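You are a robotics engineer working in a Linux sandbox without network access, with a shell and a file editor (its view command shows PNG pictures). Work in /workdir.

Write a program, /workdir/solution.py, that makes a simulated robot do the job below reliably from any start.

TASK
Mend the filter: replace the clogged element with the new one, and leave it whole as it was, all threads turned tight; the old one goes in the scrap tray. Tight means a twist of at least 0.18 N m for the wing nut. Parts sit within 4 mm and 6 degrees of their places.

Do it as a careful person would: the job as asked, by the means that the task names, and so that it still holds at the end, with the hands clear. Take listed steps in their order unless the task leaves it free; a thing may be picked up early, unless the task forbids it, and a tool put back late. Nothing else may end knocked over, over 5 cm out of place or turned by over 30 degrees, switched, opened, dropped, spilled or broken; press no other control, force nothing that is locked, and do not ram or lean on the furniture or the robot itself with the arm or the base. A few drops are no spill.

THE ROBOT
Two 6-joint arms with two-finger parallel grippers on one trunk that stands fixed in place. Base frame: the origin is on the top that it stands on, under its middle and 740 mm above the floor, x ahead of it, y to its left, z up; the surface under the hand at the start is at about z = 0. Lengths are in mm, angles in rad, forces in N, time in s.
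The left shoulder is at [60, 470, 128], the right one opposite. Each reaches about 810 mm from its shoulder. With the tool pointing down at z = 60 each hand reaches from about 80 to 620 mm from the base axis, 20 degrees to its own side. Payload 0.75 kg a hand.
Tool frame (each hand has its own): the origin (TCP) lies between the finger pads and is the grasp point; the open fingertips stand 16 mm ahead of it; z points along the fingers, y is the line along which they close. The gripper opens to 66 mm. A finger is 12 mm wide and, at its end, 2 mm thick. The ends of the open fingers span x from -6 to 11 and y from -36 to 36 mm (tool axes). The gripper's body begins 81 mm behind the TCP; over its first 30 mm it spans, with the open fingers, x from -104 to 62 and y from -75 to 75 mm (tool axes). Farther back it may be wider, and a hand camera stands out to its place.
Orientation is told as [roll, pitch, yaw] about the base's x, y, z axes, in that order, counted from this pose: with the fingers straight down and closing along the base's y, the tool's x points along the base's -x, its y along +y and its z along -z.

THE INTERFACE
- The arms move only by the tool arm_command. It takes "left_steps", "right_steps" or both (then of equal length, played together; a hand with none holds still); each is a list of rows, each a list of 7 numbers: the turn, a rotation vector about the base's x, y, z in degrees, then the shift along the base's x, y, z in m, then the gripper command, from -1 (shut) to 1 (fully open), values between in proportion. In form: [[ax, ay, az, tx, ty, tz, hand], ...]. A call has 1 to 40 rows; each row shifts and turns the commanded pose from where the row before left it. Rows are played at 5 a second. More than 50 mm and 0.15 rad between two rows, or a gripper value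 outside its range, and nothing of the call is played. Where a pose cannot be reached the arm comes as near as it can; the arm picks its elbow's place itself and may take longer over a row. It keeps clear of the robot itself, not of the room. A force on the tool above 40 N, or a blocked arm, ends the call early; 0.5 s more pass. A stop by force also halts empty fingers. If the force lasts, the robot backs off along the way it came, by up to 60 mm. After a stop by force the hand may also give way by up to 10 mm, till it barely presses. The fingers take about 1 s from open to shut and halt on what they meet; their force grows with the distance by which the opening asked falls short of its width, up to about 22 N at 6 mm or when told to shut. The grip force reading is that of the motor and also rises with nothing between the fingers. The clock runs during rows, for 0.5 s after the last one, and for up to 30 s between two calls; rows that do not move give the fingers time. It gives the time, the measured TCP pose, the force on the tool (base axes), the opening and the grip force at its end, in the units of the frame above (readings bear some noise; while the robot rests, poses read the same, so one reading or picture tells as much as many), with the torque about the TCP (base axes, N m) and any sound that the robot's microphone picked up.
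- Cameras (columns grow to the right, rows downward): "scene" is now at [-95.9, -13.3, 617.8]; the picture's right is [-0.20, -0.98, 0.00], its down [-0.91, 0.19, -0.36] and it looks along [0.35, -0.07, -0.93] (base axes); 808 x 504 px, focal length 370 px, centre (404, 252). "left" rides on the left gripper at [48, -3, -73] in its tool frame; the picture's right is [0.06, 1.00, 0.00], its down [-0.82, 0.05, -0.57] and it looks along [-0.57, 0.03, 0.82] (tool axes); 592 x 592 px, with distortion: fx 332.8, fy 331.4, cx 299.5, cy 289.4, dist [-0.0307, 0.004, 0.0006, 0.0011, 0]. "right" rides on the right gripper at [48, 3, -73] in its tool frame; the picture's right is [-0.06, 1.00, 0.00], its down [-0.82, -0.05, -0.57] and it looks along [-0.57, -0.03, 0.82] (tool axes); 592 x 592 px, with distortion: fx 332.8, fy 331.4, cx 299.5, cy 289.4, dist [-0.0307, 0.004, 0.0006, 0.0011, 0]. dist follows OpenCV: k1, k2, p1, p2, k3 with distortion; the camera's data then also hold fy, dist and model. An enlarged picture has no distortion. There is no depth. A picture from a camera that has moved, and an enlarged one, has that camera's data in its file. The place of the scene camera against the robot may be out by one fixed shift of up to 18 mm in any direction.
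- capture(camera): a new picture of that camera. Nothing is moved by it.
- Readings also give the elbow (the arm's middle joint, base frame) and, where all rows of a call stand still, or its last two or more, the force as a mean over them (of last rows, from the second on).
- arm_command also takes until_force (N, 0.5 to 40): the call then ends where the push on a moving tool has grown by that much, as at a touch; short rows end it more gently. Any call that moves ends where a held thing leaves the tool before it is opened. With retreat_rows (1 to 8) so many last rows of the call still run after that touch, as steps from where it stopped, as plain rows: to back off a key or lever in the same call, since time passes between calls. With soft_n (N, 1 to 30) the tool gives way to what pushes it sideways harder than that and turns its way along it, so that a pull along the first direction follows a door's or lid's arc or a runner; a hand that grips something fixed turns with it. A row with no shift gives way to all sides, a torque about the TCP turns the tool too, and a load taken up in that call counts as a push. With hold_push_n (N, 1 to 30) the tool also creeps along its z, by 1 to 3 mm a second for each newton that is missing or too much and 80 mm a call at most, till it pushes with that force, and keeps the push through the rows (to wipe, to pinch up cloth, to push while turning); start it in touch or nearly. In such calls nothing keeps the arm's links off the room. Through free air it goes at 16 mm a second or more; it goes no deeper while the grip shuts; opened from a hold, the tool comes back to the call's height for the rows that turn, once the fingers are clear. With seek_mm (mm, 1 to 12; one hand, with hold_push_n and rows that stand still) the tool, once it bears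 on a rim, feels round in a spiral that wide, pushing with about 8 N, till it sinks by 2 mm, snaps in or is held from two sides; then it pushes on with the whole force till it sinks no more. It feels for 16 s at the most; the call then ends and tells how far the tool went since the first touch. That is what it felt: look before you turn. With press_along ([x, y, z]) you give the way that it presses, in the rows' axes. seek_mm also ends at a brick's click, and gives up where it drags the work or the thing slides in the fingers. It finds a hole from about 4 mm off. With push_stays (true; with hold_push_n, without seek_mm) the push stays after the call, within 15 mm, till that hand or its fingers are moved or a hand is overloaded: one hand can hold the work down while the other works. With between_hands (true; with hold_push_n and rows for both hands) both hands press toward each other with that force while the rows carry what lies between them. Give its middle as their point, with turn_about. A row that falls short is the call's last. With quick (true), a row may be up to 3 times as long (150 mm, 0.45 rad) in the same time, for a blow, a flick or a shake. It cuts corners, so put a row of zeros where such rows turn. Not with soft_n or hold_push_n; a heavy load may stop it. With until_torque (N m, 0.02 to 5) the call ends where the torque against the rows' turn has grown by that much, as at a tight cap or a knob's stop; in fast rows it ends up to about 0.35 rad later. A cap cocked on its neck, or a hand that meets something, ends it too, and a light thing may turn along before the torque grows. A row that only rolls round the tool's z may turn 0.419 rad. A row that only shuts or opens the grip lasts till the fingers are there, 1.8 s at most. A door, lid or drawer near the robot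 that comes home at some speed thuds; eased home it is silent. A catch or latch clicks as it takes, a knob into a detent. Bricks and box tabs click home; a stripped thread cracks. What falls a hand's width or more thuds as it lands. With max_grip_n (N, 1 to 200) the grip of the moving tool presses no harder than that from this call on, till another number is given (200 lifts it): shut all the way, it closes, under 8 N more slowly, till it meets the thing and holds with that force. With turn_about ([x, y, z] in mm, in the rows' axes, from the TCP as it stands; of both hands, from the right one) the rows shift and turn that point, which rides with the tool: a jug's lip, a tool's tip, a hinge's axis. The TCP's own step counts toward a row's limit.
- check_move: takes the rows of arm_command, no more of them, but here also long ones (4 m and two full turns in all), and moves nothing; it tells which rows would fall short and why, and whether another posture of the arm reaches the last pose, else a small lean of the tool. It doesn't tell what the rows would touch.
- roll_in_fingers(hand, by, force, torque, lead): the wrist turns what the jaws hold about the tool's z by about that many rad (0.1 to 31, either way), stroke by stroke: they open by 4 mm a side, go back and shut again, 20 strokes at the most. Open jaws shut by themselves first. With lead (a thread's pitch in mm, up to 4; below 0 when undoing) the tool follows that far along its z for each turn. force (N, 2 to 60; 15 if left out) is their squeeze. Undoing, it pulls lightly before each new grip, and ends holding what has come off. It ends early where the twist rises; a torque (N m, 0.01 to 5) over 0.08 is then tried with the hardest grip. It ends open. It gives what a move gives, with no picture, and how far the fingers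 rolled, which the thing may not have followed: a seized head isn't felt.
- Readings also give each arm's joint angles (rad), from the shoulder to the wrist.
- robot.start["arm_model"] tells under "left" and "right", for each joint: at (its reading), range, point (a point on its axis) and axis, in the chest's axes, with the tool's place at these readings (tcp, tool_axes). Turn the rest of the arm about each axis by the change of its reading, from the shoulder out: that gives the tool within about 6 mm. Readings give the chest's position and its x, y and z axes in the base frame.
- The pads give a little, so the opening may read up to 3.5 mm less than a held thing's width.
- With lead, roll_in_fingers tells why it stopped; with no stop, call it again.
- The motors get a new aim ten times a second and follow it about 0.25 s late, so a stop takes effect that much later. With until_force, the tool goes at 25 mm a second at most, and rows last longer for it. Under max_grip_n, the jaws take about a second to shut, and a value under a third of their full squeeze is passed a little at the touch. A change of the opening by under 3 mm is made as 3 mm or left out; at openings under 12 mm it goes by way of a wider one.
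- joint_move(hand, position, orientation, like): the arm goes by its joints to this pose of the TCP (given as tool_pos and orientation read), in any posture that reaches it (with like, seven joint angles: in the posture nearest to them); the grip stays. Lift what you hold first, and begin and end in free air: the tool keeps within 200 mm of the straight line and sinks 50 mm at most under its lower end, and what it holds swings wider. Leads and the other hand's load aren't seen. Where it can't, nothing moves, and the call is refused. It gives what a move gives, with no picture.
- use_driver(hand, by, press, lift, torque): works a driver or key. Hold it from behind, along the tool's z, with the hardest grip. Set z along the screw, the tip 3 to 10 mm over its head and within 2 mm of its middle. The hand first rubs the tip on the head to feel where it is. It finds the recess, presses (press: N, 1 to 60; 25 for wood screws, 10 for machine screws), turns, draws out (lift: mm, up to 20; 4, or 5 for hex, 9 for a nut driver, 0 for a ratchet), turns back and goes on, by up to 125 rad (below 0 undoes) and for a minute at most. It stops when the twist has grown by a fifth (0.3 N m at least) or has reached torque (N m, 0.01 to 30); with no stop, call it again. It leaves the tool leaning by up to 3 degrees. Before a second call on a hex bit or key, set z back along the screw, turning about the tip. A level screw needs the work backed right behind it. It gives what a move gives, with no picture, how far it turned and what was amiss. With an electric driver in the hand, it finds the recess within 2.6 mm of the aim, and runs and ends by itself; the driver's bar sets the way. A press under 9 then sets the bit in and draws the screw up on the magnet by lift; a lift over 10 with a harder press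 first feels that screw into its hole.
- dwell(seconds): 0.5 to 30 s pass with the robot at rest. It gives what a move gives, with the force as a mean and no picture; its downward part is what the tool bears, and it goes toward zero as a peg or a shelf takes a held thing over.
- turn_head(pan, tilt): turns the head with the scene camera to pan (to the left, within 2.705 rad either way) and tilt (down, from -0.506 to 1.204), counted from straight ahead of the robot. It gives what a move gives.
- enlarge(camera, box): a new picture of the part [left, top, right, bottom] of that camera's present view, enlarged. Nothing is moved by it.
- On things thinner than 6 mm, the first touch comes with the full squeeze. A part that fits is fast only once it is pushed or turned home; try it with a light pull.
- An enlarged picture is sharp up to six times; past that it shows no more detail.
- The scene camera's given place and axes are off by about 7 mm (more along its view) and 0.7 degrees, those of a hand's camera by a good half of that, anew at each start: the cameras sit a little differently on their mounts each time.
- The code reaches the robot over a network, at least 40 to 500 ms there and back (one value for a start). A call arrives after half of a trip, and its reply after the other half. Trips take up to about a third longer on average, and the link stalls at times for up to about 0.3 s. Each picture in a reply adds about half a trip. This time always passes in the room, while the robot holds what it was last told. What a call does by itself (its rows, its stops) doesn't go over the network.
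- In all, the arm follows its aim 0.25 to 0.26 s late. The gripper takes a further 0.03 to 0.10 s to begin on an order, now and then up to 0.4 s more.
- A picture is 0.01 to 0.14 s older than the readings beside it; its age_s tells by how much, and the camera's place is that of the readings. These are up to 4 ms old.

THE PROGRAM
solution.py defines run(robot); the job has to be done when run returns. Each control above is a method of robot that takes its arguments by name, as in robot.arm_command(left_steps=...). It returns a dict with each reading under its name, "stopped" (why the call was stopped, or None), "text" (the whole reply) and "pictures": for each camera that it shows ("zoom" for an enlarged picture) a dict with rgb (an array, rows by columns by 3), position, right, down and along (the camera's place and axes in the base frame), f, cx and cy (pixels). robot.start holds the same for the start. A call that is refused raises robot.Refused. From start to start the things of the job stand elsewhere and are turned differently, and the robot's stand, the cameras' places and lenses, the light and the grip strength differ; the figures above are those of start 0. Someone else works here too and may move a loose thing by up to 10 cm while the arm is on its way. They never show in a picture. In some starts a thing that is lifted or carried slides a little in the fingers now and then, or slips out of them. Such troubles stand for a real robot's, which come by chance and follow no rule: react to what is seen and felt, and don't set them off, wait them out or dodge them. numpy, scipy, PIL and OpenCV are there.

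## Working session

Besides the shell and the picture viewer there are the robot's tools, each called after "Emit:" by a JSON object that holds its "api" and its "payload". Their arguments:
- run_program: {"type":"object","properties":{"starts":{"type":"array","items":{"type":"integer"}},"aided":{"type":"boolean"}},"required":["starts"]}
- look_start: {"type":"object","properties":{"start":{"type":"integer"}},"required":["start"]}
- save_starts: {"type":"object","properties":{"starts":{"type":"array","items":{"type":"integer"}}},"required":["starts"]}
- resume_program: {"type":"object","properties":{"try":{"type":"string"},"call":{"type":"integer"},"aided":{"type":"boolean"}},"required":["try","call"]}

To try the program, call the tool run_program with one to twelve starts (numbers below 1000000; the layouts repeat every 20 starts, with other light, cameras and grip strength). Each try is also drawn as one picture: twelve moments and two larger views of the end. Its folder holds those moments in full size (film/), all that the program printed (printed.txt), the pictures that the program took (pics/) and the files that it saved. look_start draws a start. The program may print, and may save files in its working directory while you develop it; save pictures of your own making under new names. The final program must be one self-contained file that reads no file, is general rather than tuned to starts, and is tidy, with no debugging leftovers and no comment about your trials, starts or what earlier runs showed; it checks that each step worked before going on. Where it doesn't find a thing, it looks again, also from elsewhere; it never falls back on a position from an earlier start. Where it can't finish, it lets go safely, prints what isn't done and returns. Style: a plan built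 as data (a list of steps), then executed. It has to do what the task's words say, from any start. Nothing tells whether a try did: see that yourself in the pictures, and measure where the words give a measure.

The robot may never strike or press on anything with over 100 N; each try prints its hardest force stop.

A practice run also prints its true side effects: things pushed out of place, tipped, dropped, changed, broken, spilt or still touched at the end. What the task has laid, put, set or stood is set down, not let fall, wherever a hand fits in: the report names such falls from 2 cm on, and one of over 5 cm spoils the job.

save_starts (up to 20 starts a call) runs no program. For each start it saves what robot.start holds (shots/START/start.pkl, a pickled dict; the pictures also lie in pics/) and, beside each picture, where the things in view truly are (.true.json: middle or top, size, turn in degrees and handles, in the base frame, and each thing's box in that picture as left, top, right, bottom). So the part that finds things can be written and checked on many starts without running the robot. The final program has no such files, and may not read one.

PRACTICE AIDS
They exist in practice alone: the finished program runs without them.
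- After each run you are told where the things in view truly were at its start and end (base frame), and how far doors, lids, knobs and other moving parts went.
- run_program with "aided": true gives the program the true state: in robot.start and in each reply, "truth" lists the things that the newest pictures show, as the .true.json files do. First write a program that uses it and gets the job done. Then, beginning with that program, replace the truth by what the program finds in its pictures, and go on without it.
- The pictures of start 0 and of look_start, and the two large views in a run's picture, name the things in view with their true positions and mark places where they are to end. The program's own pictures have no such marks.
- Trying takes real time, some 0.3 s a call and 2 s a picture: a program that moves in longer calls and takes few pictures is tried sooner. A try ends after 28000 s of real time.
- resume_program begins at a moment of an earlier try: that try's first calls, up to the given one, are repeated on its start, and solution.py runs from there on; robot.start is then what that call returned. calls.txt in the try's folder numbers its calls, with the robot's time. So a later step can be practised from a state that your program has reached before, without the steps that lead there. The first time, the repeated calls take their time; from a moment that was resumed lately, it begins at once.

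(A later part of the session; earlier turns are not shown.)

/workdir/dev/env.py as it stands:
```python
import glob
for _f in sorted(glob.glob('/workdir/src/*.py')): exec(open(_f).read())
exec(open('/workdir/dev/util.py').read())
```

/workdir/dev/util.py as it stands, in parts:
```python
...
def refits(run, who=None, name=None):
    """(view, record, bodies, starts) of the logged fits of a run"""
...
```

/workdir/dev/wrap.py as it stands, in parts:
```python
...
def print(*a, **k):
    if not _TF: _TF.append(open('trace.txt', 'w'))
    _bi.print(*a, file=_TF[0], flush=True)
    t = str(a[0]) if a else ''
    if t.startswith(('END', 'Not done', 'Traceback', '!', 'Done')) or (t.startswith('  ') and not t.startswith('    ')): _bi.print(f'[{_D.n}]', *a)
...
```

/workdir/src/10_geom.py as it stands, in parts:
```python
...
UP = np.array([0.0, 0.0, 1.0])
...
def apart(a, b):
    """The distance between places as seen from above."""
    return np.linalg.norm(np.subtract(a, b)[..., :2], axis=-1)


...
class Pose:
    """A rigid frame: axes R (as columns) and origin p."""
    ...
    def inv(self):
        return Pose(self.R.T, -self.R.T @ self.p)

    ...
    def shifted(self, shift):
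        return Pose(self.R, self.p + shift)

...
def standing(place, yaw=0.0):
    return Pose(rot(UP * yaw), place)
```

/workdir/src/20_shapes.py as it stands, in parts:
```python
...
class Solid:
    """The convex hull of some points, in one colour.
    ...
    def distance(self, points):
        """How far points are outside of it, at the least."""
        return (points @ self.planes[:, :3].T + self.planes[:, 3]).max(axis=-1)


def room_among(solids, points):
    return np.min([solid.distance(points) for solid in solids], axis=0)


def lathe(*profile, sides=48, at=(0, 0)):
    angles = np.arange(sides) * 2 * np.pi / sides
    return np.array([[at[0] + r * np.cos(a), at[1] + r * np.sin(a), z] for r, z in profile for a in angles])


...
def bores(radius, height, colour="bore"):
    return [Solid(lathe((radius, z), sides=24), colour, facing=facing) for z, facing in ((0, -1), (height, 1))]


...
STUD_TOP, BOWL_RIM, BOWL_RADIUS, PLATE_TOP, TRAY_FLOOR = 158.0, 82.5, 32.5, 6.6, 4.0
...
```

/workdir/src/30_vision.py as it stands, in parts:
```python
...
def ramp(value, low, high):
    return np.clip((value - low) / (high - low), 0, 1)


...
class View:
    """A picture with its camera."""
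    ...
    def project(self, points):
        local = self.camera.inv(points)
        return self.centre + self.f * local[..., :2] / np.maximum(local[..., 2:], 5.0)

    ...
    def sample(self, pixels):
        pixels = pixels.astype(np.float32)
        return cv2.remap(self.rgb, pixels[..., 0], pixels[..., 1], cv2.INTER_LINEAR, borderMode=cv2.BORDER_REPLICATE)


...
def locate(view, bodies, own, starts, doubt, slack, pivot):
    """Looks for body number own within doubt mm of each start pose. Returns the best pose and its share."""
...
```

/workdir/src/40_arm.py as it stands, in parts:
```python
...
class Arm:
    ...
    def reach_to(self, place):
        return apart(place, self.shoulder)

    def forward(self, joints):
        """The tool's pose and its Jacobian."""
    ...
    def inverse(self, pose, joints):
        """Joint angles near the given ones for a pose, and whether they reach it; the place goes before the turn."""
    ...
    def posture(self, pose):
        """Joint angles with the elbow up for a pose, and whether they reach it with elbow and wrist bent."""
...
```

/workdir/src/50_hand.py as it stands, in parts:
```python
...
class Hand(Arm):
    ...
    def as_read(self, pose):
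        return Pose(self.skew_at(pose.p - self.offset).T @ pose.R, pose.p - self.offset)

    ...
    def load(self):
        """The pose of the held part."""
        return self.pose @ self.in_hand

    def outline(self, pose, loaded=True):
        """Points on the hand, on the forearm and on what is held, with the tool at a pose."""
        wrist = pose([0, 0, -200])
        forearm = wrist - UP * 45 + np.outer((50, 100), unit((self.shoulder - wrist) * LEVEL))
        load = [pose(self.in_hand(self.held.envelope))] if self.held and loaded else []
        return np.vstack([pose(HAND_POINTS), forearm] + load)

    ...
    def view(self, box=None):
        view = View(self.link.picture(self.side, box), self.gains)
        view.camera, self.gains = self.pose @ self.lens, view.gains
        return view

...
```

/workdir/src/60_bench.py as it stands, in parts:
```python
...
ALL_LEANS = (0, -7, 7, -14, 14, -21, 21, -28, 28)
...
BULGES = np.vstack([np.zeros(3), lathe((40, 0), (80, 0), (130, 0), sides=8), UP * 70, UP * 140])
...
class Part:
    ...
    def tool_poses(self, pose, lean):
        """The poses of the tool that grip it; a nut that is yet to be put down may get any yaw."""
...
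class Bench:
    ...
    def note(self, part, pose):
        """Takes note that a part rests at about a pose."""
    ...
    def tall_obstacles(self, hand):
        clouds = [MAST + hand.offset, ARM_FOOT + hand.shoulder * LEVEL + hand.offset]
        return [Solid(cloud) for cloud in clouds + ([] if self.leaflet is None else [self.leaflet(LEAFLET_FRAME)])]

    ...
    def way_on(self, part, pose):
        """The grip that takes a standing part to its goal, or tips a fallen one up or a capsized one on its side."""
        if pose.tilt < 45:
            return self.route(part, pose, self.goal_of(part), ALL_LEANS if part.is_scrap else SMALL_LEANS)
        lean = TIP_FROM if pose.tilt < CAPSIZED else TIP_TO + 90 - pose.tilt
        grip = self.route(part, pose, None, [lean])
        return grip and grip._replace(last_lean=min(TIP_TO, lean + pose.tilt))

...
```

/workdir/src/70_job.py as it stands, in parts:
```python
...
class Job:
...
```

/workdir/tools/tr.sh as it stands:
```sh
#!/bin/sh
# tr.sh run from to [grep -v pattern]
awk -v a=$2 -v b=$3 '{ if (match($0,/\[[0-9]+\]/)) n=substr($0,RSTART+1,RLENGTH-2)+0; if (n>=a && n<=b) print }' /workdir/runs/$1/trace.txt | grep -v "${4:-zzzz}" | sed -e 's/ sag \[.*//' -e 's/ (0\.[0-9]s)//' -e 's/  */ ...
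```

```bash
cd /workdir && cat > dev/snap.py <<'E'
exec(open('/workdir/dev/env.py').read())
class _R:
    Refused=Exception
    def __init__(s,st): s.start=st
def revive(run,step):
    S=pickle.load(open(f'/workdir/runs/{run}/snaps.pkl','rb')); n,s=S['snaps'][step]
    start=dict(s['state']); start['pictures']=S['pictures']
    job=Job(_R(start)); dec=lambda v: Pose(v[1],v[2]) if isinstance(v,tuple) and len(v)==3 and isinstance(v[0],str) else v
    for h,d,held in zip(job.hands,s['hands'],s['held']):
        h.__dict__.update({k:dec(v) for k,v in d.items()}); h.held=held and job.bench.parts[held]
    job.bench.__dict__.update({k:dec(v) for k,v in s['bench'].items()})
    for n,d in s['parts'].items(): job.bench.parts[n].__dict__.update({k:dec(v) for k,v in d.items()})
    v=View.__new__(View); v.__dict__.update(S['overview']); v.rgb=v.rgb.astype(np.float32); v.camera=Pose(*v.camera); job.bench.overview=v
    return job
E
cat > /tmp/q1.py <<'E'
exec(open('/workdir/dev/snap.py').read())
job=revive('021_start3',7); b=job.bench; p=b.parts['spring']
g=b.way_on(p,p.pose); h=g.hand
print(g.pose.p,np.degrees(g.pose.yaw),h.side,h.pose.p,h.joints,h.reach_to(g.pose.p))
goal=g.pose.shifted(UP*53)
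print(h.posture(h.as_read(goal)))
shares=np.linspace(0,1,13)[:,None]
blends = h.joints + shares * (h.posture(h.as_read(goal))[0] - h.joints)
obstacles=b.tall_obstacles(h)
turns = [h.forward(blend)[0].R for blend in blends]
for bulge in BULGES:
    places = h.pose.p + shares * (goal.p - h.pose.p) + np.sin(np.pi * shares) * bulge
    points = np.array([h.outline(Pose(turn, place)) for turn, place in zip(turns, places)])
    lack = (np.where(apart(points, b.filter.p) < 90, STUD_TOP + 20, 90) - points[..., 2]).max(axis=1)
    rises = maximum_filter1d(lack + places[:, 2], 3).clip(places[:, 2])[:, None] * UP - places * UP
    room = room_among(obstacles, points + rises[:, None]).min(axis=1)
    P=places+rises
    err=[np.linalg.norm(h.forward(h.inverse(Pose(t,pl-h.offset),bl)[0])[0].p-pl+h.offset) for t,pl,bl in zip(turns,P,blends)]
    print(bulge.round(),room.round(),np.round(err),P[-1].round())
job=revive('021_start13','end'); b=job.bench; p=b.parts['wing nut']
print(b.filter.p,b.leaflet.p,np.degrees(b.leaflet.yaw),[(q.name,q.place,q.pose and q.pose.p) for q in b.parts.values()])
b.note(p,standing([403.3,-176.1,0],np.radians(-172)))
for h in job.hands[:1]:
  for lean in ALL_LEANS:
    for pose in p.tool_poses(p.pose,lean):
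        pts=h.outline(pose,False); R=np.array([o.distance(pts) for o in b.obstacles(h,p)])
        i,j=np.unravel_index(R.argmin(),R.shape)
        print(lean,round(np.degrees(pose.yaw)),R.min().round(1),i,pose.inv(pts[j]).round(),pts[:,2].min().round(1),h.posture(h.as_read(pose))[1])
E
python3 /tmp/q1.py
```

```text
[125.34 100.03  18.5 ] 105.00000000000001 right [153.73   7.83 140.1 ] [ 1.39  0.44  1.24 -0.    1.45  0.11] 573.5512868542189
(array([ 1.47,  0.86,  0.73, -0.01,  1.54, -0.33]), np.True_)
[0. 0. 0.] [86. 83. 83. 83. 83. 84. 84. 85. 86. 86. 88. 89. 90.] [ 0.  0.  0.  0.  0.  0.  0.  0.  0.  0.  7. 20. 26.] [125. 100. 194.]
[40.  0.  0.] [ 86.  93. 101. 109. 115. 119. 120. 120. 117. 112. 106.  98.  90.] [ 0.  0.  0.  0.  0.  0.  0.  0.  0.  4. 10. 21. 26.] [125. 100. 195.]
[28. 28.  0.] [ 86.  93. 101. 109. 115. 119. 120. 120. 117. 112. 106.  98.  74.] [ 0.  0.  0.  0.  0.  3. 10. 22. 25. 26. 27. 27.  0.] [125. 100. 113.]
[ 0. 40.  0.] [86. 87. 91. 94. 96. 98. 99. 99. 98. 97. 79. 77. 74.] [ 0.  0.  0.  0.  0. 21. 15. 27. 30. 30.  0.  0.  0.] [125. 100. 113.]
[-28.  28.   0.] [86. 79. 76. 73. 70. 69. 69. 70. 72. 76. 80. 85. 90.] [ 0.  0.  0.  0.  0.  0. 42. 27. 20. 22. 24. 25. 26.] [125. 100. 194.]
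[-40.   0.   0.] [86. 74. 65. 58. 52. 49. 48. 50. 54. 61. 69. 79. 90.] [ 0.  0.  0.  0.  0.  0.  0.  0.  0.  0. 12. 19. 26.] [125. 100. 194.]
[-28. -28.   0.] [86. 79. 72. 66. 61. 56. 53. 51. 54. 61. 69. 79. 90.] [ 0.  0.  0.  0.  0.  0.  0.  0.  0.  0.  0. 21. 26.] [125. 100. 194.]
[ -0. -40.   0.] [86. 87. 87. 87. 85. 83. 81. 80. 75. 76. 80. 85. 90.] [ 0.  0.  0.  0.  0.  0.  0.  0.  0.  0.  0.  7. 26.] [125. 100. 195.]
[ 28. -28.   0.] [ 86.  92.  98. 102. 105. 106. 104. 100.  99.  97.  95.  93.  90.] [ 0.  0.  0.  0.  0.  0.  0.  0.  0.  0.  0. 17. 26.] [125. 100. 195.]
[80.  0.  0.] [ 86. 102. 119. 133. 123. 118. 116. 120. 127. 138. 124. 108.  90.] [ 0.  0.  0.  0.  0.  0.  0.  1. 10. 37. 19. 22. 26.] [125. 100. 195.]
[57. 57.  0.] [ 86. 102. 120. 135. 133. 128. 127.  95. 102. 112. 108.  92.  74.] [ 0.  0.  0.  3. 18. 29. 32. 24. 24. 22.  9.  0.  0.] [125. 100. 113.]
[ 0. 80.  0.] [ 86.  91.  98. 105. 109. 113. 103. 104. 100.  93.  87.  81.  74.] [ 0.  0.  0. 12. 27. 39. 20. 32. 32. 27. 20.  3.  0.] [125. 100. 113.]
[-57.  57.   0.] [86. 76. 68. 62. 57. 62. 66. 66. 64. 63. 60. 65. 74.] [ 0.  0.  0.  0.  7. 18. 23. 22. 93. 11.  0.  0.  0.] [125. 100. 113.]
[-80.   0.   0.] [86. 65. 47. 32. 20. 14. 12. 15. 23. 35. 51. 70. 90.] [ 0.  0.  0.  0.  0.  0.  0.  0.  0.  0.  4. 15. 26.] [125. 100. 194.]
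[-57. -57.   0.] [86. 75. 64. 49. 40. 32. 27. 26. 32. 39. 51. 70. 90.] [ 0.  0.  0.  0.  0.  0.  0.  0.  0.  0.  0.  0. 26.] [125. 100. 194.]
[ -0. -80.   0.] [86. 91. 89. 91. 89. 84. 81. 80. 76. 74. 73. 81. 90.] [ 0.  0.  0.  0.  0.  0.  0.  0.  0.  0.  0.  0. 26.] [125. 100. 195.]
[ 57. -57.   0.] [ 86. 102. 115. 121. 128. 132. 130. 125. 121. 111. 103.  97.  90.] [ 0.  0.  0.  0.  0.  0.  0.  0.  0.  0.  0.  2. 26.] [125. 100. 195.]
[130.   0.   0.] [ 86. 114. 125. 103.  86.  76.  74.  78.  90. 109. 133. 119.  90.] [ 0.  0.  0.  0.  0.  1. 14. 21. 22. 23. 23. 24. 26.] [125. 100. 195.]
[92. 92.  0.] [ 86. 114. 134. 116. 102.  53.  51.  52.  65.  81. 101. 104.  74.] [ 0.  0.  4. 28. 48. 37. 38. 53. 51. 43. 30. 85.  0.] [125. 100. 113.]
[  0. 130.   0.] [ 86.  96. 108. 118. 126. 123. 121. 122. 125. 125. 104.  86.  74.] [ 0.  0. 13. 39. 38. 53. 49. 70. 66. 56. 40. 21.  0.] [125. 100. 113.]
[-92.  92.   0.] [86. 71. 59. 61. 72. 63. 70. 75. 77. 76. 69. 61. 74.] [ 0.  0.  0. 14. 31. 22. 24. 37. 36. 32. 22.  4.  0.] [125. 100. 113.]
[-130.    0.    0.] [ 86.  53.  24.  -0. -14. -12.  -7.  -2.   2.  12.  28.  58.  90.] [ 0.  0.  0.  0.  0.  0.  0.  0.  0.  0. 16.  2. 26.] [125. 100. 194.]
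[-92. -92.   0.] [86. 70. 50. 33. 14.  3. -4. -5.  5. 12. 33. 58. 90.] [ 0.  0.  0.  0.  0.  0.  0.  0.  0.  0.  0.  0. 26.] [125. 100. 194.]
[  -0. -130.    0.] [86. 92. 95. 97. 99. 98. 94. 87. 77. 71. 70. 76. 90.] [ 0.  0.  0.  0.  0.  0.  0.  0.  0.  0.  0.  0. 26.] [125. 100. 195.]
[ 92. -92.   0.] [ 86. 114. 133. 136. 127. 122. 121. 124. 131. 130. 117. 101.  90.] [ 0.  0.  0.  0.  0.  0.  0.  0.  0.  0.  0.  0. 26.] [125. 100. 195.]
[ 0.  0. 70.] [86. 83. 83. 83. 83. 84. 84. 85. 86. 86. 88. 89. 90.] [ 0.  0.  0.  0.  0.  0.  0.  0.  0.  0.  7. 20. 26.] [125. 100. 194.]
[  0.   0. 140.] [86. 83. 84. 89. 92. 94. 94. 93. 90. 86. 88. 89. 90.] [ 0.  0.  0.  0.  0.  0. 10. 41.  6.  0.  7. 20. 26.] [125. 100. 194.]
[322.95 -93.95   0.  ] [551.19 -79.06   2.06] -10.803956810473561 [('clogged element', 'tray', array([322.03, 175.85,   4.  ])), ('new element', 'filter', array([322.95, -93.95,  39.45])), ('spring', 'filter', array([322.95, -93.95, 106.48])), ('cover', 'filter', array([322.95, -93.95,  76.48])), ('wing nut', None, None)]
0 98 -3.3 14 [ 13. -46.  -5.] 2.5 True
0 -82 -5.5 14 [-26.  56. -25.] 2.5 True
-7 98 -3.5 14 [ 11. -36.  16.] 2.7 True
-7 -82 -7.5 14 [-26.  56. -25.] 2.7 True
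7 98 -3.9 14 [ 13. -46.  -5.] 2.1 True
7 -82 -2.9 14 [-6. 36. 16.] 2.1 True
-14 98 -5.7 11 [ -35.   75. -111.] 3.2 True
-14 -82 -9.6 14 [-26.  56. -25.] 3.2 True
14 98 -5.3 14 [ 15. -56. -25.] 2.0 True
14 -82 -2.7 14 [-6. 36. 16.] 2.0 True
-21 98 -16.4 11 [ -35.   75. -111.] 3.9 True
-21 -82 -13.1 14 [-35.  66. -55.] 3.9 True
21 98 -9.1 14 [ 30. -75. -81.] 2.1 True
21 -82 -12.1 11 [  30.  -75. -111.] 2.1 True
-28 98 -26.2 11 [ -35.   75. -111.] 4.9 True
-28 -82 -17.2 14 [-35.  66. -55.] 4.9 True
28 98 -14.4 14 [ 30. -75. -81.] 2.6 True
28 -82 -22.1 11 [  30.  -75. -111.] 2.6 True
```

```bash
cd /workdir && W=210 sh tools/tr.sh 021_start8 411 560 "settle\|cross\| pin \|see_load" | head -90
```

```text
 [411] 543s sight spring share 0.91 moved [ 1. -0.2 -0. ] at [304.7 106.1 106. ] tilt [ 0.1 -0.2] yaw 0 TRUE[411] [301.0, 100.0] z[106.0, 122.0] yaw177.0 tilt180
put the cover back
=== STEP 8 at call 411, t=543.1
 route cover [205. -92.8 39. ] tilt 90 yaw 76 None None
 route cover [205. -92.8 39. ] tilt 90 yaw 76 None ('right', 0, 76)
 [414] 555s sight cover share 0.72 moved [-4.2 -4.4 4.8] at [202.8 -97.6 44.6] tilt 91 yaw 80 TRUE[414] [210.0, -69.0] z[-12.0, 92.0] yaw-13.0 tilt90
 [417] 558s sight cover share 0.69 moved [ 3.7 -0.6 -0.8] at [206. -98.1 39.1] tilt 92 yaw 79 TRUE[417] [210.0, -69.0] z[-12.0, 92.0] yaw-13.0 tilt90
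 [420] 561s sight cover share 0.75 moved [ 7.8 -1.7 -1.3] at [213. -99.7 38.2] tilt 91 yaw 78 TRUE[420] [211.0, -70.0] z[-12.0, 91.0] yaw-14.0 tilt90
 [423] 565s opening r at [226.7 -36.4 38. ] yaw 78 J6 -0.14 o 30.6 F [-0.4 -5.2 -0.2] M [0.11, -0.04, 0.06] off [ 9.9 8.4 -3.5]
 landing {'onward': True} (array([140., -20., 0.]), 0, 75)
 [429] STOP row 7 (right hand): UF | [] [137.9, 5.8, 43.3] [-0.6, 1.9, -0.9] [-0.01, -0.02, -0.02]
 [430] STOP row 3 (right hand): UF | [] [137.7, 5.5, 43.2] [-0.9, -3.4, -0.8] [0.18, -0.06, -0.01]
 [430] 577s touch_down True r at [147.6 13.9 39.7] yaw 75 J6 0.09 o 30.6 F [-0.9 -3.4 -0.8] M [0.18, -0.06, -0.01] load [130.8 -52.8 41.6] [14.4 55.4] off [ 9.9 8.4 -3.5]
 [431] 578s opening r at [147.3 14. 39.8] yaw 75 J6 0.09 o 65.6 F [ 0.2 -2.1 -0.9] M [0.12, -0.05, 0.01] load [130.5 -52.7 41.7] [14.4 55.4] off [ 9.9 8.4 -3.5]
 [434] 581s sight cover share 0.81 moved [-3.7 0.4 4.1] at [127.5 -52.4 45.3] tilt 94 yaw 76 TRUE[434] [128.0, -22.0] z[-11.0, 91.0] yaw-16.0 tilt90
 route cover [127.4 -52.5 39. ] tilt 90 yaw 76 None None
 route cover [127.4 -52.5 39. ] tilt 90 yaw 76 None ('right', 0, 76)
 [436] 584s sight cover share 0.73 moved [-7.5 0. 3.4] at [120.5 -52.7 43.7] tilt 92 yaw 77 TRUE[436] [128.0, -22.0] z[-11.0, 91.0] yaw-16.0 tilt90
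 [438] 587s sight cover share 0.71 moved [ 3.5 0. -0.6] at [123.6 -52.6 39.8] tilt 92 yaw 76 TRUE[438] [128.0, -22.0] z[-11.0, 91.0] yaw-16.0 tilt90
 [441] 590s sight cover share 0.86 moved [ 6.4 -1.5 -0.9] at [128.5 -53.7 39.3] tilt 92 yaw 74 TRUE[441] [128.0, -23.0] z[-12.0, 91.0] yaw-18.0 tilt90
 [444] 594s opening r at [146.7 8.4 40.1] yaw 74 J6 0.13 o 31.2 F [-0.8 -5.2 0. ] M [-0.01, 0.01, -0.01] off [ 9.9 8.4 -4.2]
 landing {'onward': True} (array([140., -20., 0.]), 0, 75)
 [450] STOP row 10 (right hand): UF | [] [138.6, 7.2, 44.1] [-0.3, 2.2, 0.5] [0.01, -0.05, 0.01]
 [451] STOP row 3 (right hand): UF | [] [138.5, 7.1, 44.1] [-0.4, -1.7, -0.8] [0.1, -0.05, 0.01]
 [451] 606s touch_down True r at [148.4 15.5 39.9] yaw 75 J6 0.09 o 31.2 F [-0.4 -1.7 -0.8] M [0.1, -0.05, 0.01] load [132. -51.1 38.5] [14. 55.5] off [ 9.9 8.4 -4.2]
 [452] 607s opening r at [148.1 15.2 40. ] yaw 75 J6 0.09 o 66.0 F [-0.7 -5.5 -0.4] M [0.08, -0.07, 0.09] load [131.5 -51.3 38.8] [14.2 55.5] off [ 9.9 8.4 -4.2]
 [455] 610s sight cover share 0.78 moved [-3.2 0.2 2.7] at [129.1 -50.9 44.1] tilt 94 yaw 77 TRUE[455] [130.0, -20.0] z[-12.0, 91.0] yaw-16.0 tilt90
 route cover [129.1 -51. 39. ] tilt 90 yaw 77 None None
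 route cover [129.1 -51. 39. ] tilt 90 yaw 77 None ('right', 0, 77)
 [457] 614s sight cover share 0.74 moved [-7.7 0.6 3.6] at [122. -50.6 43.9] tilt 92 yaw 77 TRUE[457] [130.0, -20.0] z[-12.0, 91.0] yaw-16.0 tilt90
 [459] 616s sight cover share 0.68 moved [ 4. 0.1 -0.4] at [125.5 -50.4 39.9] tilt 92 yaw 77 TRUE[459] [130.0, -20.0] z[-12.0, 91.0] yaw-16.0 tilt90
 [462] 619s sight cover share 0.81 moved [ 6.5 -1.1 -0.2] at [130.5 -51.2 39.5] tilt 91 yaw 74 TRUE[462] [129.0, -21.0] z[-12.0, 91.0] yaw-18.0 tilt90
 [464] 622s opening r at [148.6 8.4 37.7] yaw 74 J6 0.12 o 30.8 F [ 0. -0.2 3.1] M [-0.01, -0.04, 0.03] off [ 9.9 8.4 -4.9]
 landing {'onward': True} (array([140., -20., 0.]), 0, 75)
 [470] STOP row 9 (right hand): UF | [] [134.9, -2.1, 42.7] [0.2, 1.7, 1.0] [-0.07, -0.01, 0.04]
 [471] STOP row 3 (right hand): UF | [] [134.9, -1.9, 42.7] [-0.8, -4.1, -0.9] [0.13, -0.05, 0.02]
 [471] 634s touch_down True r at [144.8 6.5 37.8] yaw 75 J6 0.09 o 30.8 F [-0.8 -4.1 -0.9] M [0.13, -0.05, 0.02] load [131. -52.3 40.3] [13.5 55.7] off [ 9.9 8.4 -4.9]
 [472] 635s opening r at [144.6 6.6 37.8] yaw 75 J6 0.09 o 65.6 F [-0.6 -0.5 -0.6] M [-0.02, -0.03, -0.05] load [130.8 -52.2 40.3] [13.5 55.7] off [ 9.9 8.4 -4.9]
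 [475] 638s sight cover share 0.74 moved [-5.9 -7.8 1.8] at [125.5 -60.2 43.1] tilt 94 yaw 77 TRUE[475] [126.0, -29.0] z[-12.0, 91.0] yaw-15.0 tilt90
 route cover [125.5 -60.3 39. ] tilt 90 yaw 77 None None
 route cover [125.5 -60.3 39. ] tilt 90 yaw 77 None ('right', 0, 77)
 [477] 642s sight cover share 0.74 moved [-7.3 -0.3 3.6] at [118.8 -60.7 44. ] tilt 92 yaw 78 TRUE[477] [126.0, -29.0] z[-12.0, 91.0] yaw-15.0 tilt90
 [479] 644s sight cover share 0.70 moved [ 4.1 0.6 -0.8] at [122.3 -60. 39.6] tilt 92 yaw 77 TRUE[479] [126.0, -29.0] z[-12.0, 91.0] yaw-15.0 tilt90
 [481] 646s sight cover share 0.84 moved [ 6.2 -1.1 -0. ] at [126.9 -60.7 39.9] tilt 91 yaw 74 TRUE[481] [125.0, -31.0] z[-12.0, 91.0] yaw-17.0 tilt90
 [483] 649s opening r at [144.1 -0.4 36.8] yaw 74 J6 0.11 o 30.4 F [0.1 3.8 5.5] M [-0.46, 0.02, 0.08] off [ 9.9 8.4 -4.4]
 landing {'onward': True} (array([140., -20., 0.]), 0, 75)
 [489] STOP row 7 (right hand): UF | [] [135.4, -3.9, 41.2] [-0.3, -1.4, -1.0] [0.16, -0.05, -0.04]
 [490] STOP row 3 (right hand): UF | [] [135.5, -3.7, 41.2] [0.1, 3.1, 0.6] [-0.12, -0.02, 0.0]
 [490] 660s touch_down True r at [145.4 4.7 36.8] yaw 75 J6 0.10 o 30.4 F [0.1 3.1 0.6] M [-0.12, -0.02, 0.0] load [131. -53.7 40.9] [14.2 55.5] off [ 9.9 8.4 -4.4]
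 [491] 662s opening r at [145.3 4.9 36.7] yaw 75 J6 0.10 o 66.0 F [ 0.3 1.6 -0.3] M [-0.05, -0.02, -0.03] load [130.9 -53.5 40.8] [14.2 55.5] off [ 9.9 8.4 -4.4]
 [494] 664s sight cover share 0.75 moved [-5.8 -8.1 2.2] at [125.7 -61.8 43.4] tilt 94 yaw 76 TRUE[494] [126.0, -31.0] z[-12.0, 91.0] yaw-16.0 tilt90
 route cover [125.6 -61.9 39. ] tilt 90 yaw 76 None None
 route cover [125.6 -61.9 39. ] tilt 90 yaw 76 None ('right', 0, 76)
 [496] 668s sight cover share 0.75 moved [-7.8 -0.1 3.8] at [118.5 -62.2 44.1] tilt 92 yaw 78 TRUE[496] [126.0, -31.0] z[-12.0, 91.0] yaw-16.0 tilt90
 [498] 670s sight cover share 0.69 moved [ 4.2 0.3 -0.7] at [122.3 -61.8 39.5] tilt 92 yaw 77 TRUE[498] [126.0, -31.0] z[-12.0, 91.0] yaw-16.0 tilt90
 [501] 673s sight cover share 0.86 moved [ 6.1 -1.4 -0.3] at [126.9 -62.8 39.8] tilt 92 yaw 74 TRUE[501] [125.0, -33.0] z[-12.0, 91.0] yaw-18.0 tilt90
 [504] 677s opening r at [144.9 -1.6 40.9] yaw 74 J6 0.11 o 31.2 F [-0.1 -1.3 -0.3] M [0.06, 0.01, 0.04] off [ 9.9 8.4 -4.2]
 landing {'onward': True} (array([140., -20., 0.]), 0, 75)
 [510] STOP row 9 (right hand): UF | [] [138.6, 7.4, 44.0] [-0.2, 1.3, -0.2] [-0.05, -0.03, 0.0]
 [511] STOP row 3 (right hand): UF | [] [138.4, 7.4, 43.9] [-0.4, -3.7, -1.9] [0.14, -0.06, -0.02]
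 [511] 689s touch_down True r at [148.3 15.8 39.7] yaw 75 J6 0.09 o 31.2 F [-0.4 -3.7 -1.9] M [0.14, -0.06, -0.02] load [131.4 -51.1 37.9] [14.6 55.4] off [ 9.9 8.4 -4.2]
 [512] 691s opening r at [148.9 15.7 39.9] yaw 75 J6 0.10 o 66.0 F [-0.5 -5.5 0. ] M [0.06, 0.02, 0.03] load [132. -51.2 38.1] [14.5 55.4] off [ 9.9 8.4 -4.2]
 [515] 693s sight cover share 0.81 moved [-3.5 0.9 2.7] at [128.5 -50.3 44.1] tilt 94 yaw 76 TRUE[515] [129.0, -20.0] z[-12.0, 91.0] yaw-16.0 tilt90
 route cover [128.5 -50.5 39. ] tilt 90 yaw 76 None None
 route cover [128.5 -50.5 39. ] tilt 90 yaw 76 None ('right', 0, 76)
 [517] 697s sight cover share 0.74 moved [-7.4 0.1 3.6] at [121.5 -50.4 43.9] tilt 92 yaw 77 TRUE[517] [129.0, -20.0] z[-12.0, 91.0] yaw-16.0 tilt90
 [519] 699s sight cover share 0.68 moved [ 3.7 0.3 -0.7] at [124.9 -50.1 39.6] tilt 92 yaw 77 TRUE[519] [129.0, -20.0] z[-12.0, 91.0] yaw-16.0 tilt90
 [522] 702s sight cover share 0.86 moved [ 6.2 -1.2 -0.1] at [129.6 -50.9 39.8] tilt 91 yaw 74 TRUE[522] [128.0, -21.0] z[-12.0, 91.0] yaw-18.0 tilt90
 [525] 706s opening r at [148. 12. 40.7] yaw 74 J6 0.11 o 31.0 F [-0.8 -1.1 0.7] M [0.12, -0.04, -0.09] off [ 9.9 8.4 -4.7]
 landing {'onward': True} (array([140., -20., 0.]), 0, 75)
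 [531] STOP row 9 (right hand): UF | [] [139.8, 8.5, 43.1] [1.3, 1.8, -0.4] [-0.03, -0.05, 0.02]
 [532] STOP row 3 (right hand): UF | [] [139.6, 9.0, 43.3] [-0.5, -3.6, -1.2] [0.14, -0.05, 0.0]
 [532] 718s touch_down True r at [149.5 17.4 38.6] yaw 75 J6 0.09 o 30.8 F [-0.5 -3.6 -1.2] M [0.14, -0.05, 0.0] load [133. -50.5 39.4] [13.9 55.6] off [ 9.9 8.4 -4.7]
 [533] 720s opening r at [149.4 17.4 38.7] yaw 75 J6 0.09 o 66.0 F [-1.3 -5.7 -0.5] M [0.05, -0.06, 0.02] load [132.9 -50.5 39.5] [13.9 55.6] off [ 9.9 8.4 -4.7]
 [536] 722s sight cover share 0.81 moved [ 6.6 -2.5 2.1] at [139.6 -53. 43.3] tilt 94 yaw 76 TRUE[536] [140.0, -23.0] z[-3.0, 83.0] yaw-16.0 tilt90
 the cover cannot be brought to its place
 route cover [139.6 -53.1 39. ] tilt 90 yaw 76 None ('left', -44, 76)
 [539] 735s sight cover share 0.67 moved [9.7 7.9 7. ] at [149.2 -45.2 46. ] tilt 90 yaw 76 TRUE[539] [140.0, -23.0] z[-3.0, 83.0] yaw-16.0 tilt90
 [539] 735s sight cover share 0.17 moved [ 6.3 -4.6 7.2] at [153.8 -26.1 7.3] tilt [0.4 2.3] yaw 0 TRUE[539] [140.0, -23.0] z[-3.0, 83.0] yaw-16.0 tilt90
 [539] 735s sight cover share 0.67 moved [9.7 7.9 7. ] at [149.1 -45.2 46. ] tilt 90 yaw 76 TRUE[539] [140.0, -23.0] z[-3.0, 83.0] yaw-16.0 tilt90
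 [539] 735s sight cover share 0.25 moved [ 6.8 -2.1 -3.1] at [148.6 -42.4 59.5] tilt 142 yaw 74 TRUE[539] [140.0, -23.0] z[-3.0, 83.0] yaw-16.0 tilt90
 [539] 735s sight cover share 0.15 moved [11.2 0.9 -3.2] at [157.1 -20.2 64.7] tilt [3.1 1.5] yaw 2 TRUE[539] [140.0, -23.0] z[-3.0, 83.0] yaw-16.0 tilt90
 [541] 737s sight cover share 0.58 moved [ 1.6 -0.2 -0.8] at [150.9 -45.4 38.2] tilt 90 yaw 76 TRUE[541] [140.0, -23.0] z[-3.0, 83.0] yaw-16.0 tilt90
 [546] 743s sight cover share 0.74 moved [ 4.2 -3.9 -3.8] at [154. -49. 33.7] tilt 87 yaw 74 TRUE[546] [140.0, -27.0] z[0.0, 78.0] yaw-18.0 tilt90
 [549] 746s opening l at [174. 11.7 39.2] yaw 75 J6 1.31 o 32.4 F [-1.7 3.9 2.3] M [-0.09, 0.01, 0.02] off [ 9.9 8.4 -6.6]
 landing {'onward': True} (array([ 40., 160., 0.]), np.float64(45.999999999999986), -120)
 [556] STOP row 5 (left hand): UF | [] [29.8, 148.9, 82.3] [-1.1, -1.7, -2.1] [-0.05, -0.1, 0.09]
 [557] STOP row 3 (left hand): UF | [] [29.4, 146.8, 82.0] [-1.7, -1.1, -0.8] [-0.16, -0.1, 0.04]
 [557] 763s touch_down True l at [ 39.3 155.2 75.4] yaw -121 J6 -2.08 o 32.4 F [-1.7 -1.1 -0.8] M [-0.16, -0.1, 0.04] load [ 39. 152.6 11.6] [0.3 2.2] off [ 9.9 8.4 -6.6]
 [558] 764s opening l at [ 39.1 156.4 74.8] yaw -121 J6 -2.06 o 66.0 F [ 0.4 -1.5 0.1] M [-0.02, 0.02, -0.06] load [ 38.7 154.2 10.9] [0.3 1.8] off [ 9.9 8.4 -6.6]
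```

```bash
cd /workdir && cat > /tmp/f3.py <<'E'
import sys; sys.path.insert(0,'tools')
exec(open('dev/env.py').read())
_shade=shade
def shade(rgb, colour):
    r, g, b = np.moveaxis(rgb + 5.0, -1, 0)
    top = np.maximum(np.maximum(r, g), b)
    if colour=='coil':
        return ramp(np.minimum(np.minimum(r, g), b) / top, 0.72, 0.85)
    return _shade(rgb,colour)
def sp(w):
    lower, upper = lathe((14, 0), (14, 1.2)), lathe((14, 14.8), (14, 16))
    return [Solid(lower, "steel"), Solid(upper, "steel"), Solid(lathe((12.2, 1.5), (12.2, 14.5)), "coil", w),
            Solid(lower, "steel", facing=-1), Solid(upper, "steel", facing=1)] + bores(6.2, 16)
def stripes(view, pose):
    facing = np.arctan2(*pose.inv(view.camera.p)[1::-1])
    angles, heights = np.meshgrid(facing + np.linspace(-0.4, 0.4, 9), np.linspace(2, 14, 48))
    side = np.dstack([12 * np.cos(angles), 12 * np.sin(angles), heights])
    light = np.log(view.sample(view.project(pose(side))).sum(axis=2).mean(axis=1) + 30)
    from scipy.ndimage import gaussian_filter1d
    return np.median(np.abs(light - gaussian_filter1d(light, 5)))
for run in ('019_start0','019_start13','019_start7','021_start8'):
    last=None
    for v,r,B,starts in refits(run,('sight','see_load'),'spring'):
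        if r['n']==last: continue
        last=r['n']; out=[]
        for k in (None,0.6,1):
            BB=list(B); 
            if k: BB[r['own']]=(sp(k),B[r['own']][1])
            p,s=locate(v,BB,r['own'],starts,r['doubt'],r['slack'],r['pivot'])
            out.append(f'{s:.2f} {p(UP*8).round(1)}')
        print(run,r['n'],r['who'],' | '.join(out))
for run,true in (('021_start19',(112,-2)),('021_start14',(392,-84)),('021_start2',(306,206))):
    n=0
    for v,r,B,starts in refits(run,('search_table',),'spring'):
        if len(starts)>1 and n<22:
            n+=1
            BB=list(B); BB[r['own']]=(sp(1),B[r['own']][1])
            p,s=locate(v,BB,r['own'],starts,r['doubt'],r['slack'],r['pivot'])
            print(run,r['n'],f'{s:.2f} stripes {stripes(v,p):.3f}',p(UP*8).round(),'TRUE' if apart(p.p[:2],true)<22 else '')
E
python3 /tmp/f3.py
```

```text
019_start0 165 sight 0.73 [ 130.4 -101.   115.1] | 0.71 [ 130.3 -101.1  115.3] | 0.70 [ 130.4 -101.1  115.2]
019_start0 167 sight 0.80 [ 130.4 -100.9  114.8] | 0.73 [ 130.4 -100.9  114.8] | 0.69 [ 130.4 -100.9  114.7]
019_start0 169 sight 0.75 [ 130.4 -100.7  114.2] | 0.68 [ 130.4 -100.7  114.1] | 0.64 [ 130.4 -100.7  114.1]
019_start0 172 see_load 0.70 [-0.4  0.2 10.5] | 0.63 [-0.4  0.2 10.5] | 0.59 [-0.4  0.2 10.5]
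019_start0 174 see_load 0.75 [-0.5  0.2 10.8] | 0.67 [-0.5  0.2 10.8] | 0.63 [-0.5  0.2 10.8]
019_start0 181 sight 0.89 [  20.4 -218.9    7.4] | 0.81 [  20.4 -218.8    7.4] | 0.77 [  20.4 -218.8    7.4]
019_start0 263 sight 0.95 [  19.5 -218.4    6.8] | 0.88 [  19.5 -218.3    6.7] | 0.84 [  19.5 -218.3    6.7]
019_start0 265 sight 0.90 [  20.  -218.2    8. ] | 0.84 [  20.  -218.2    8. ] | 0.80 [  19.9 -218.2    7.9]
019_start0 267 sight 0.89 [  20.3 -218.1    7.8] | 0.83 [  20.3 -218.1    7.8] | 0.79 [  20.3 -218.1    7.8]
019_start0 270 see_load 0.75 [ 0.2  0.2 10.1] | 0.68 [ 0.1  0.2 10.1] | 0.64 [ 0.2  0.2 10.1]
019_start0 272 see_load 0.74 [0.4 0.2 9.9] | 0.67 [0.4 0.2 9.9] | 0.62 [0.4 0.2 9.9]
019_start0 277 see_load 0.78 [0.4 0.2 9.8] | 0.71 [0.4 0.2 9.8] | 0.67 [0.4 0.2 9.8]
019_start0 291 sight 0.74 [ 129.7 -100.7  114.8] | 0.68 [ 129.7 -100.7  114.8] | 0.65 [ 129.7 -100.7  114.8]
019_start13 162 sight 0.73 [322.9 -94.1 114.7] | 0.72 [322.9 -94.1 114.8] | 0.71 [322.9 -94.1 114.8]
019_start13 164 sight 0.81 [322.9 -94.  114.8] | 0.74 [322.9 -94.  114.8] | 0.69 [323.  -94.  114.8]
019_start13 167 sight 0.75 [323.  -93.9 114.3] | 0.69 [323.1 -93.9 114.2] | 0.65 [323.1 -93.9 114.2]
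019_start13 170 see_load 0.72 [-0.   0.2 10.9] | 0.64 [-0.   0.2 10.9] | 0.59 [-0.   0.2 11. ]
019_start13 172 see_load 0.76 [-0.4  0.2 11.9] | 0.67 [-0.4  0.3 11.9] | 0.62 [-0.4  0.3 11.9]
019_start13 179 sight 0.93 [ 180.6 -279.5    8.2] | 0.86 [ 180.6 -279.5    8.2] | 0.83 [ 180.6 -279.5    8.2]
019_start13 272 sight 0.92 [ 180.6 -278.9    8.6] | 0.85 [ 180.7 -278.9    8.5] | 0.81 [ 180.7 -278.9    8.5]
019_start13 274 sight 0.87 [ 180.7 -278.7    7.4] | 0.80 [ 180.7 -278.7    7.4] | 0.77 [ 180.7 -278.7    7.4]
019_start13 276 sight 0.86 [ 180.9 -278.5    7.7] | 0.78 [ 180.9 -278.5    7.7] | 0.75 [ 180.9 -278.4    7.7]
019_start13 279 see_load 0.78 [-0.5  0.3 10.4] | 0.72 [-0.6  0.3 10.4] | 0.66 [-0.5  0.3 10.4]
019_start13 281 see_load 0.78 [-0.2  0.3  9.6] | 0.69 [-0.2  0.3  9.6] | 0.65 [-0.3  0.3  9.7]
019_start13 284 see_load 0.75 [-0.2  0.3  9.6] | 0.69 [-0.2  0.3  9.6] | 0.63 [-0.2  0.3  9.6]
019_start13 298 sight 0.77 [322.1 -93.3 114.5] | 0.72 [322.1 -93.3 114.4] | 0.69 [322.2 -93.3 114.3]
019_start7 158 sight 0.81 [210.1   2.9 114.6] | 0.81 [210.1   2.9 114.6] | 0.81 [210.1   2.9 114.6]
019_start7 160 sight 0.78 [210.    2.9 114.8] | 0.71 [210.    2.9 114.8] | 0.66 [210.    2.9 114.8]
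019_start7 164 sight 0.74 [210.1   3.1 114.2] | 0.67 [210.1   3.1 114.3] | 0.64 [210.1   3.1 114.2]
019_start7 167 see_load 0.76 [ 0.5  0.4 13.3] | 0.68 [ 0.5  0.4 13.3] | 0.63 [ 0.5  0.4 13.3]
019_start7 169 see_load 0.73 [ 0.6  0.2 13.5] | 0.65 [ 0.6  0.2 13.5] | 0.62 [ 0.6  0.2 13.5]
019_start7 176 sight 0.94 [ 220.5 -159.7    8.2] | 0.87 [ 220.5 -159.7    8.1] | 0.83 [ 220.5 -159.7    8.1]
019_start7 250 sight 0.91 [ 220.1 -159.6    8.2] | 0.83 [ 220.1 -159.6    8.2] | 0.78 [ 220.1 -159.6    8.1]
019_start7 253 sight 0.86 [ 220.3 -159.6    7.2] | 0.78 [ 220.3 -159.5    7.2] | 0.73 [ 220.3 -159.5    7.2]
019_start7 257 sight 0.90 [ 220.2 -159.5    7.6] | 0.82 [ 220.2 -159.4    7.5] | 0.76 [ 220.2 -159.4    7.5]
019_start7 261 see_load 0.82 [ 0.5  0.3 11.3] | 0.71 [ 0.5  0.2 11.3] | 0.67 [ 0.5  0.2 11.3]
019_start7 263 see_load 0.76 [ 0.7  0.3 11.1] | 0.67 [ 0.6  0.3 11.2] | 0.62 [ 0.6  0.3 11.1]
019_start7 268 see_load 0.78 [ 0.7  0.3 11.1] | 0.68 [ 0.6  0.3 11.1] | 0.63 [ 0.6  0.3 11.1]
019_start7 270 see_load 0.75 [ 0.6  0.4 11.2] | 0.66 [ 0.6  0.4 11.1] | 0.62 [ 0.6  0.4 11.2]
019_start7 284 sight 0.74 [210.6   3.7 114.8] | 0.67 [210.6   3.7 114.8] | 0.65 [210.6   3.8 114.8]
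021_start8 230 sight 0.90 [303.5 106.4 114. ] | 0.84 [303.5 106.5 114.2] | 0.83 [303.5 106.5 114.2]
021_start8 232 sight 0.91 [303.6 106.2 114.1] | 0.83 [303.6 106.2 114.1] | 0.77 [303.6 106.2 114.1]
021_start8 236 sight 0.89 [303.7 106.1 113.7] | 0.78 [303.7 106.1 113.7] | 0.72 [303.7 106.1 113.7]
021_start8 239 see_load 0.77 [-0.7 -0.2 10.5] | 0.68 [-0.7 -0.2 10.5] | 0.62 [-0.7 -0.2 10.5]
021_start8 380 sight 0.89 [358.8 223.1   7.8] | 0.84 [358.8 223.1   7.7] | 0.80 [358.8 223.2   7.7]
021_start8 382 sight 0.89 [360.  223.5   7.4] | 0.82 [360.  223.5   7.4] | 0.76 [360.  223.5   7.4]
021_start8 384 sight 0.80 [361.2 224.    7.4] | 0.73 [361.2 224.    7.4] | 0.68 [361.2 224.    7.4]
021_start8 388 see_load 0.80 [-0.2 -0.3  9.3] | 0.72 [-0.2 -0.3  9.3] | 0.67 [-0.2 -0.3  9.4]
021_start8 390 see_load 0.65 [-0.  -0.3  9. ] | 0.62 [-0.1 -0.3  9.1] | 0.56 [-0.1 -0.3  9. ]
021_start8 395 see_load 0.71 [ 0.  -0.3  8.8] | 0.64 [ 0.  -0.3  8.8] | 0.60 [ 0.  -0.3  8.8]
021_start8 397 see_load 0.73 [-0.  -0.3  8.9] | 0.64 [-0.  -0.3  8.9] | 0.61 [-0.  -0.3  8.9]
021_start8 411 sight 0.91 [304.7 106.1 114. ] | 0.83 [304.7 106.1 113.9] | 0.77 [304.7 106.1 113.9]
021_start19 174 0.13 stripes 0.102 [145. 243.   4.] 
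021_start19 175 0.32 stripes 0.234 [124.  -3.  13.] TRUE
021_start19 180 0.13 stripes 0.094 [141. 235.   3.] 
021_start19 181 0.35 stripes 0.241 [122.  -7.  11.] TRUE
021_start19 186 0.12 stripes 0.071 [139. 283.  17.] 
021_start19 187 0.34 stripes 0.209 [124.   4.  12.] TRUE
021_start19 192 0.12 stripes 0.004 [358.  -3.  13.] 
021_start19 193 0.26 stripes 0.268 [111. -11.  12.] TRUE
021_start19 194 0.43 stripes 0.004 [202. -65.  10.] 
021_start14 267 0.15 stripes 0.013 [288. 223.  21.] 
021_start14 272 0.15 stripes 0.006 [284. 222.  22.] 
021_start14 277 0.18 stripes 0.028 [283. 179.   5.] 
021_start14 282 0.35 stripes 0.098 [ 643. -540.   11.] 
021_start14 283 0.29 stripes 0.091 [ 635. -640.   11.] 
021_start14 288 0.17 stripes 0.033 [284. 239.  20.] 
021_start14 289 0.17 stripes 0.006 [562. 252. -10.] 
021_start14 294 0.28 stripes 0.088 [395. -86.  12.] TRUE
021_start14 299 0.27 stripes 0.304 [389. -90.  10.] TRUE
021_start14 304 0.00 stripes 0.011 [ 295. -322.   11.] 
021_start14 309 0.16 stripes 0.027 [501.  54.  11.] 
021_start14 310 0.00 stripes 0.004 [ 296. -302.   10.] 
021_start14 311 0.46 stripes 0.112 [ 655. -546.   11.] 
021_start14 316 0.16 stripes 0.002 [  55. -647.    1.] 
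021_start14 317 0.10 stripes 0.001 [ 259. -314.   11.] 
021_start14 318 0.18 stripes 0.001 [ 120. -557.   23.] 
021_start14 324 0.24 stripes 0.007 [ 313. -155.    9.] 
021_start14 325 0.31 stripes 0.032 [ 413. -227.    6.] 
021_start14 326 0.00 stripes 0.003 [ 312. -105.   14.] 
021_start14 327 0.28 stripes 0.030 [295. 207.  18.] 
021_start14 328 0.15 stripes 0.006 [ 567. -252.   31.] 
021_start14 333 0.00 stripes 0.022 [ 313. -106.   21.] 
021_start2 262 0.17 stripes 0.012 [183. 351.  23.] 
021_start2 263 0.42 stripes 0.285 [310. 205.  10.] TRUE
021_start2 264 0.28 stripes 0.053 [ 532. -411.    9.] 
021_start2 265 0.31 stripes 0.120 [ 528. -515.   10.] 
021_start2 270 0.15 stripes 0.018 [180. 325.   9.] 
021_start2 271 0.28 stripes 0.001 [376. -52.  40.] 
021_start2 272 0.32 stripes 0.060 [ 521. -404.   14.] 
021_start2 273 0.28 stripes 0.121 [ 513. -505.   11.] 
021_start2 278 0.16 stripes 0.114 [188. 319.   6.] 
021_start2 279 0.43 stripes 0.253 [320. 207.   9.] TRUE
021_start2 280 0.17 stripes 0.140 [ 51. -21.  10.] 
021_start2 285 0.27 stripes 0.088 [ 510. -390.   13.] 
021_start2 286 0.16 stripes 0.022 [ 359. -114.   21.] 
021_start2 287 0.30 stripes 0.165 [ 500. -488.   11.] 
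021_start2 292 0.17 stripes 0.106 [201. 333.   7.] 
021_start2 293 0.19 stripes 0.004 [305. 133.  12.] 
021_start2 298 0.34 stripes 0.298 [309. 208.  13.] TRUE
021_start2 299 0.26 stripes 0.046 [  9. -83.  -6.] 
021_start2 300 0.30 stripes 0.002 [436. 226.  34.] 
021_start2 301 0.22 stripes 0.193 [220.  60.  22.] 
021_start2 306 0.16 stripes 0.011 [367. -67.  17.] 
021_start2 311 0.00 stripes 0.024 [214.  53.  14.] 
```

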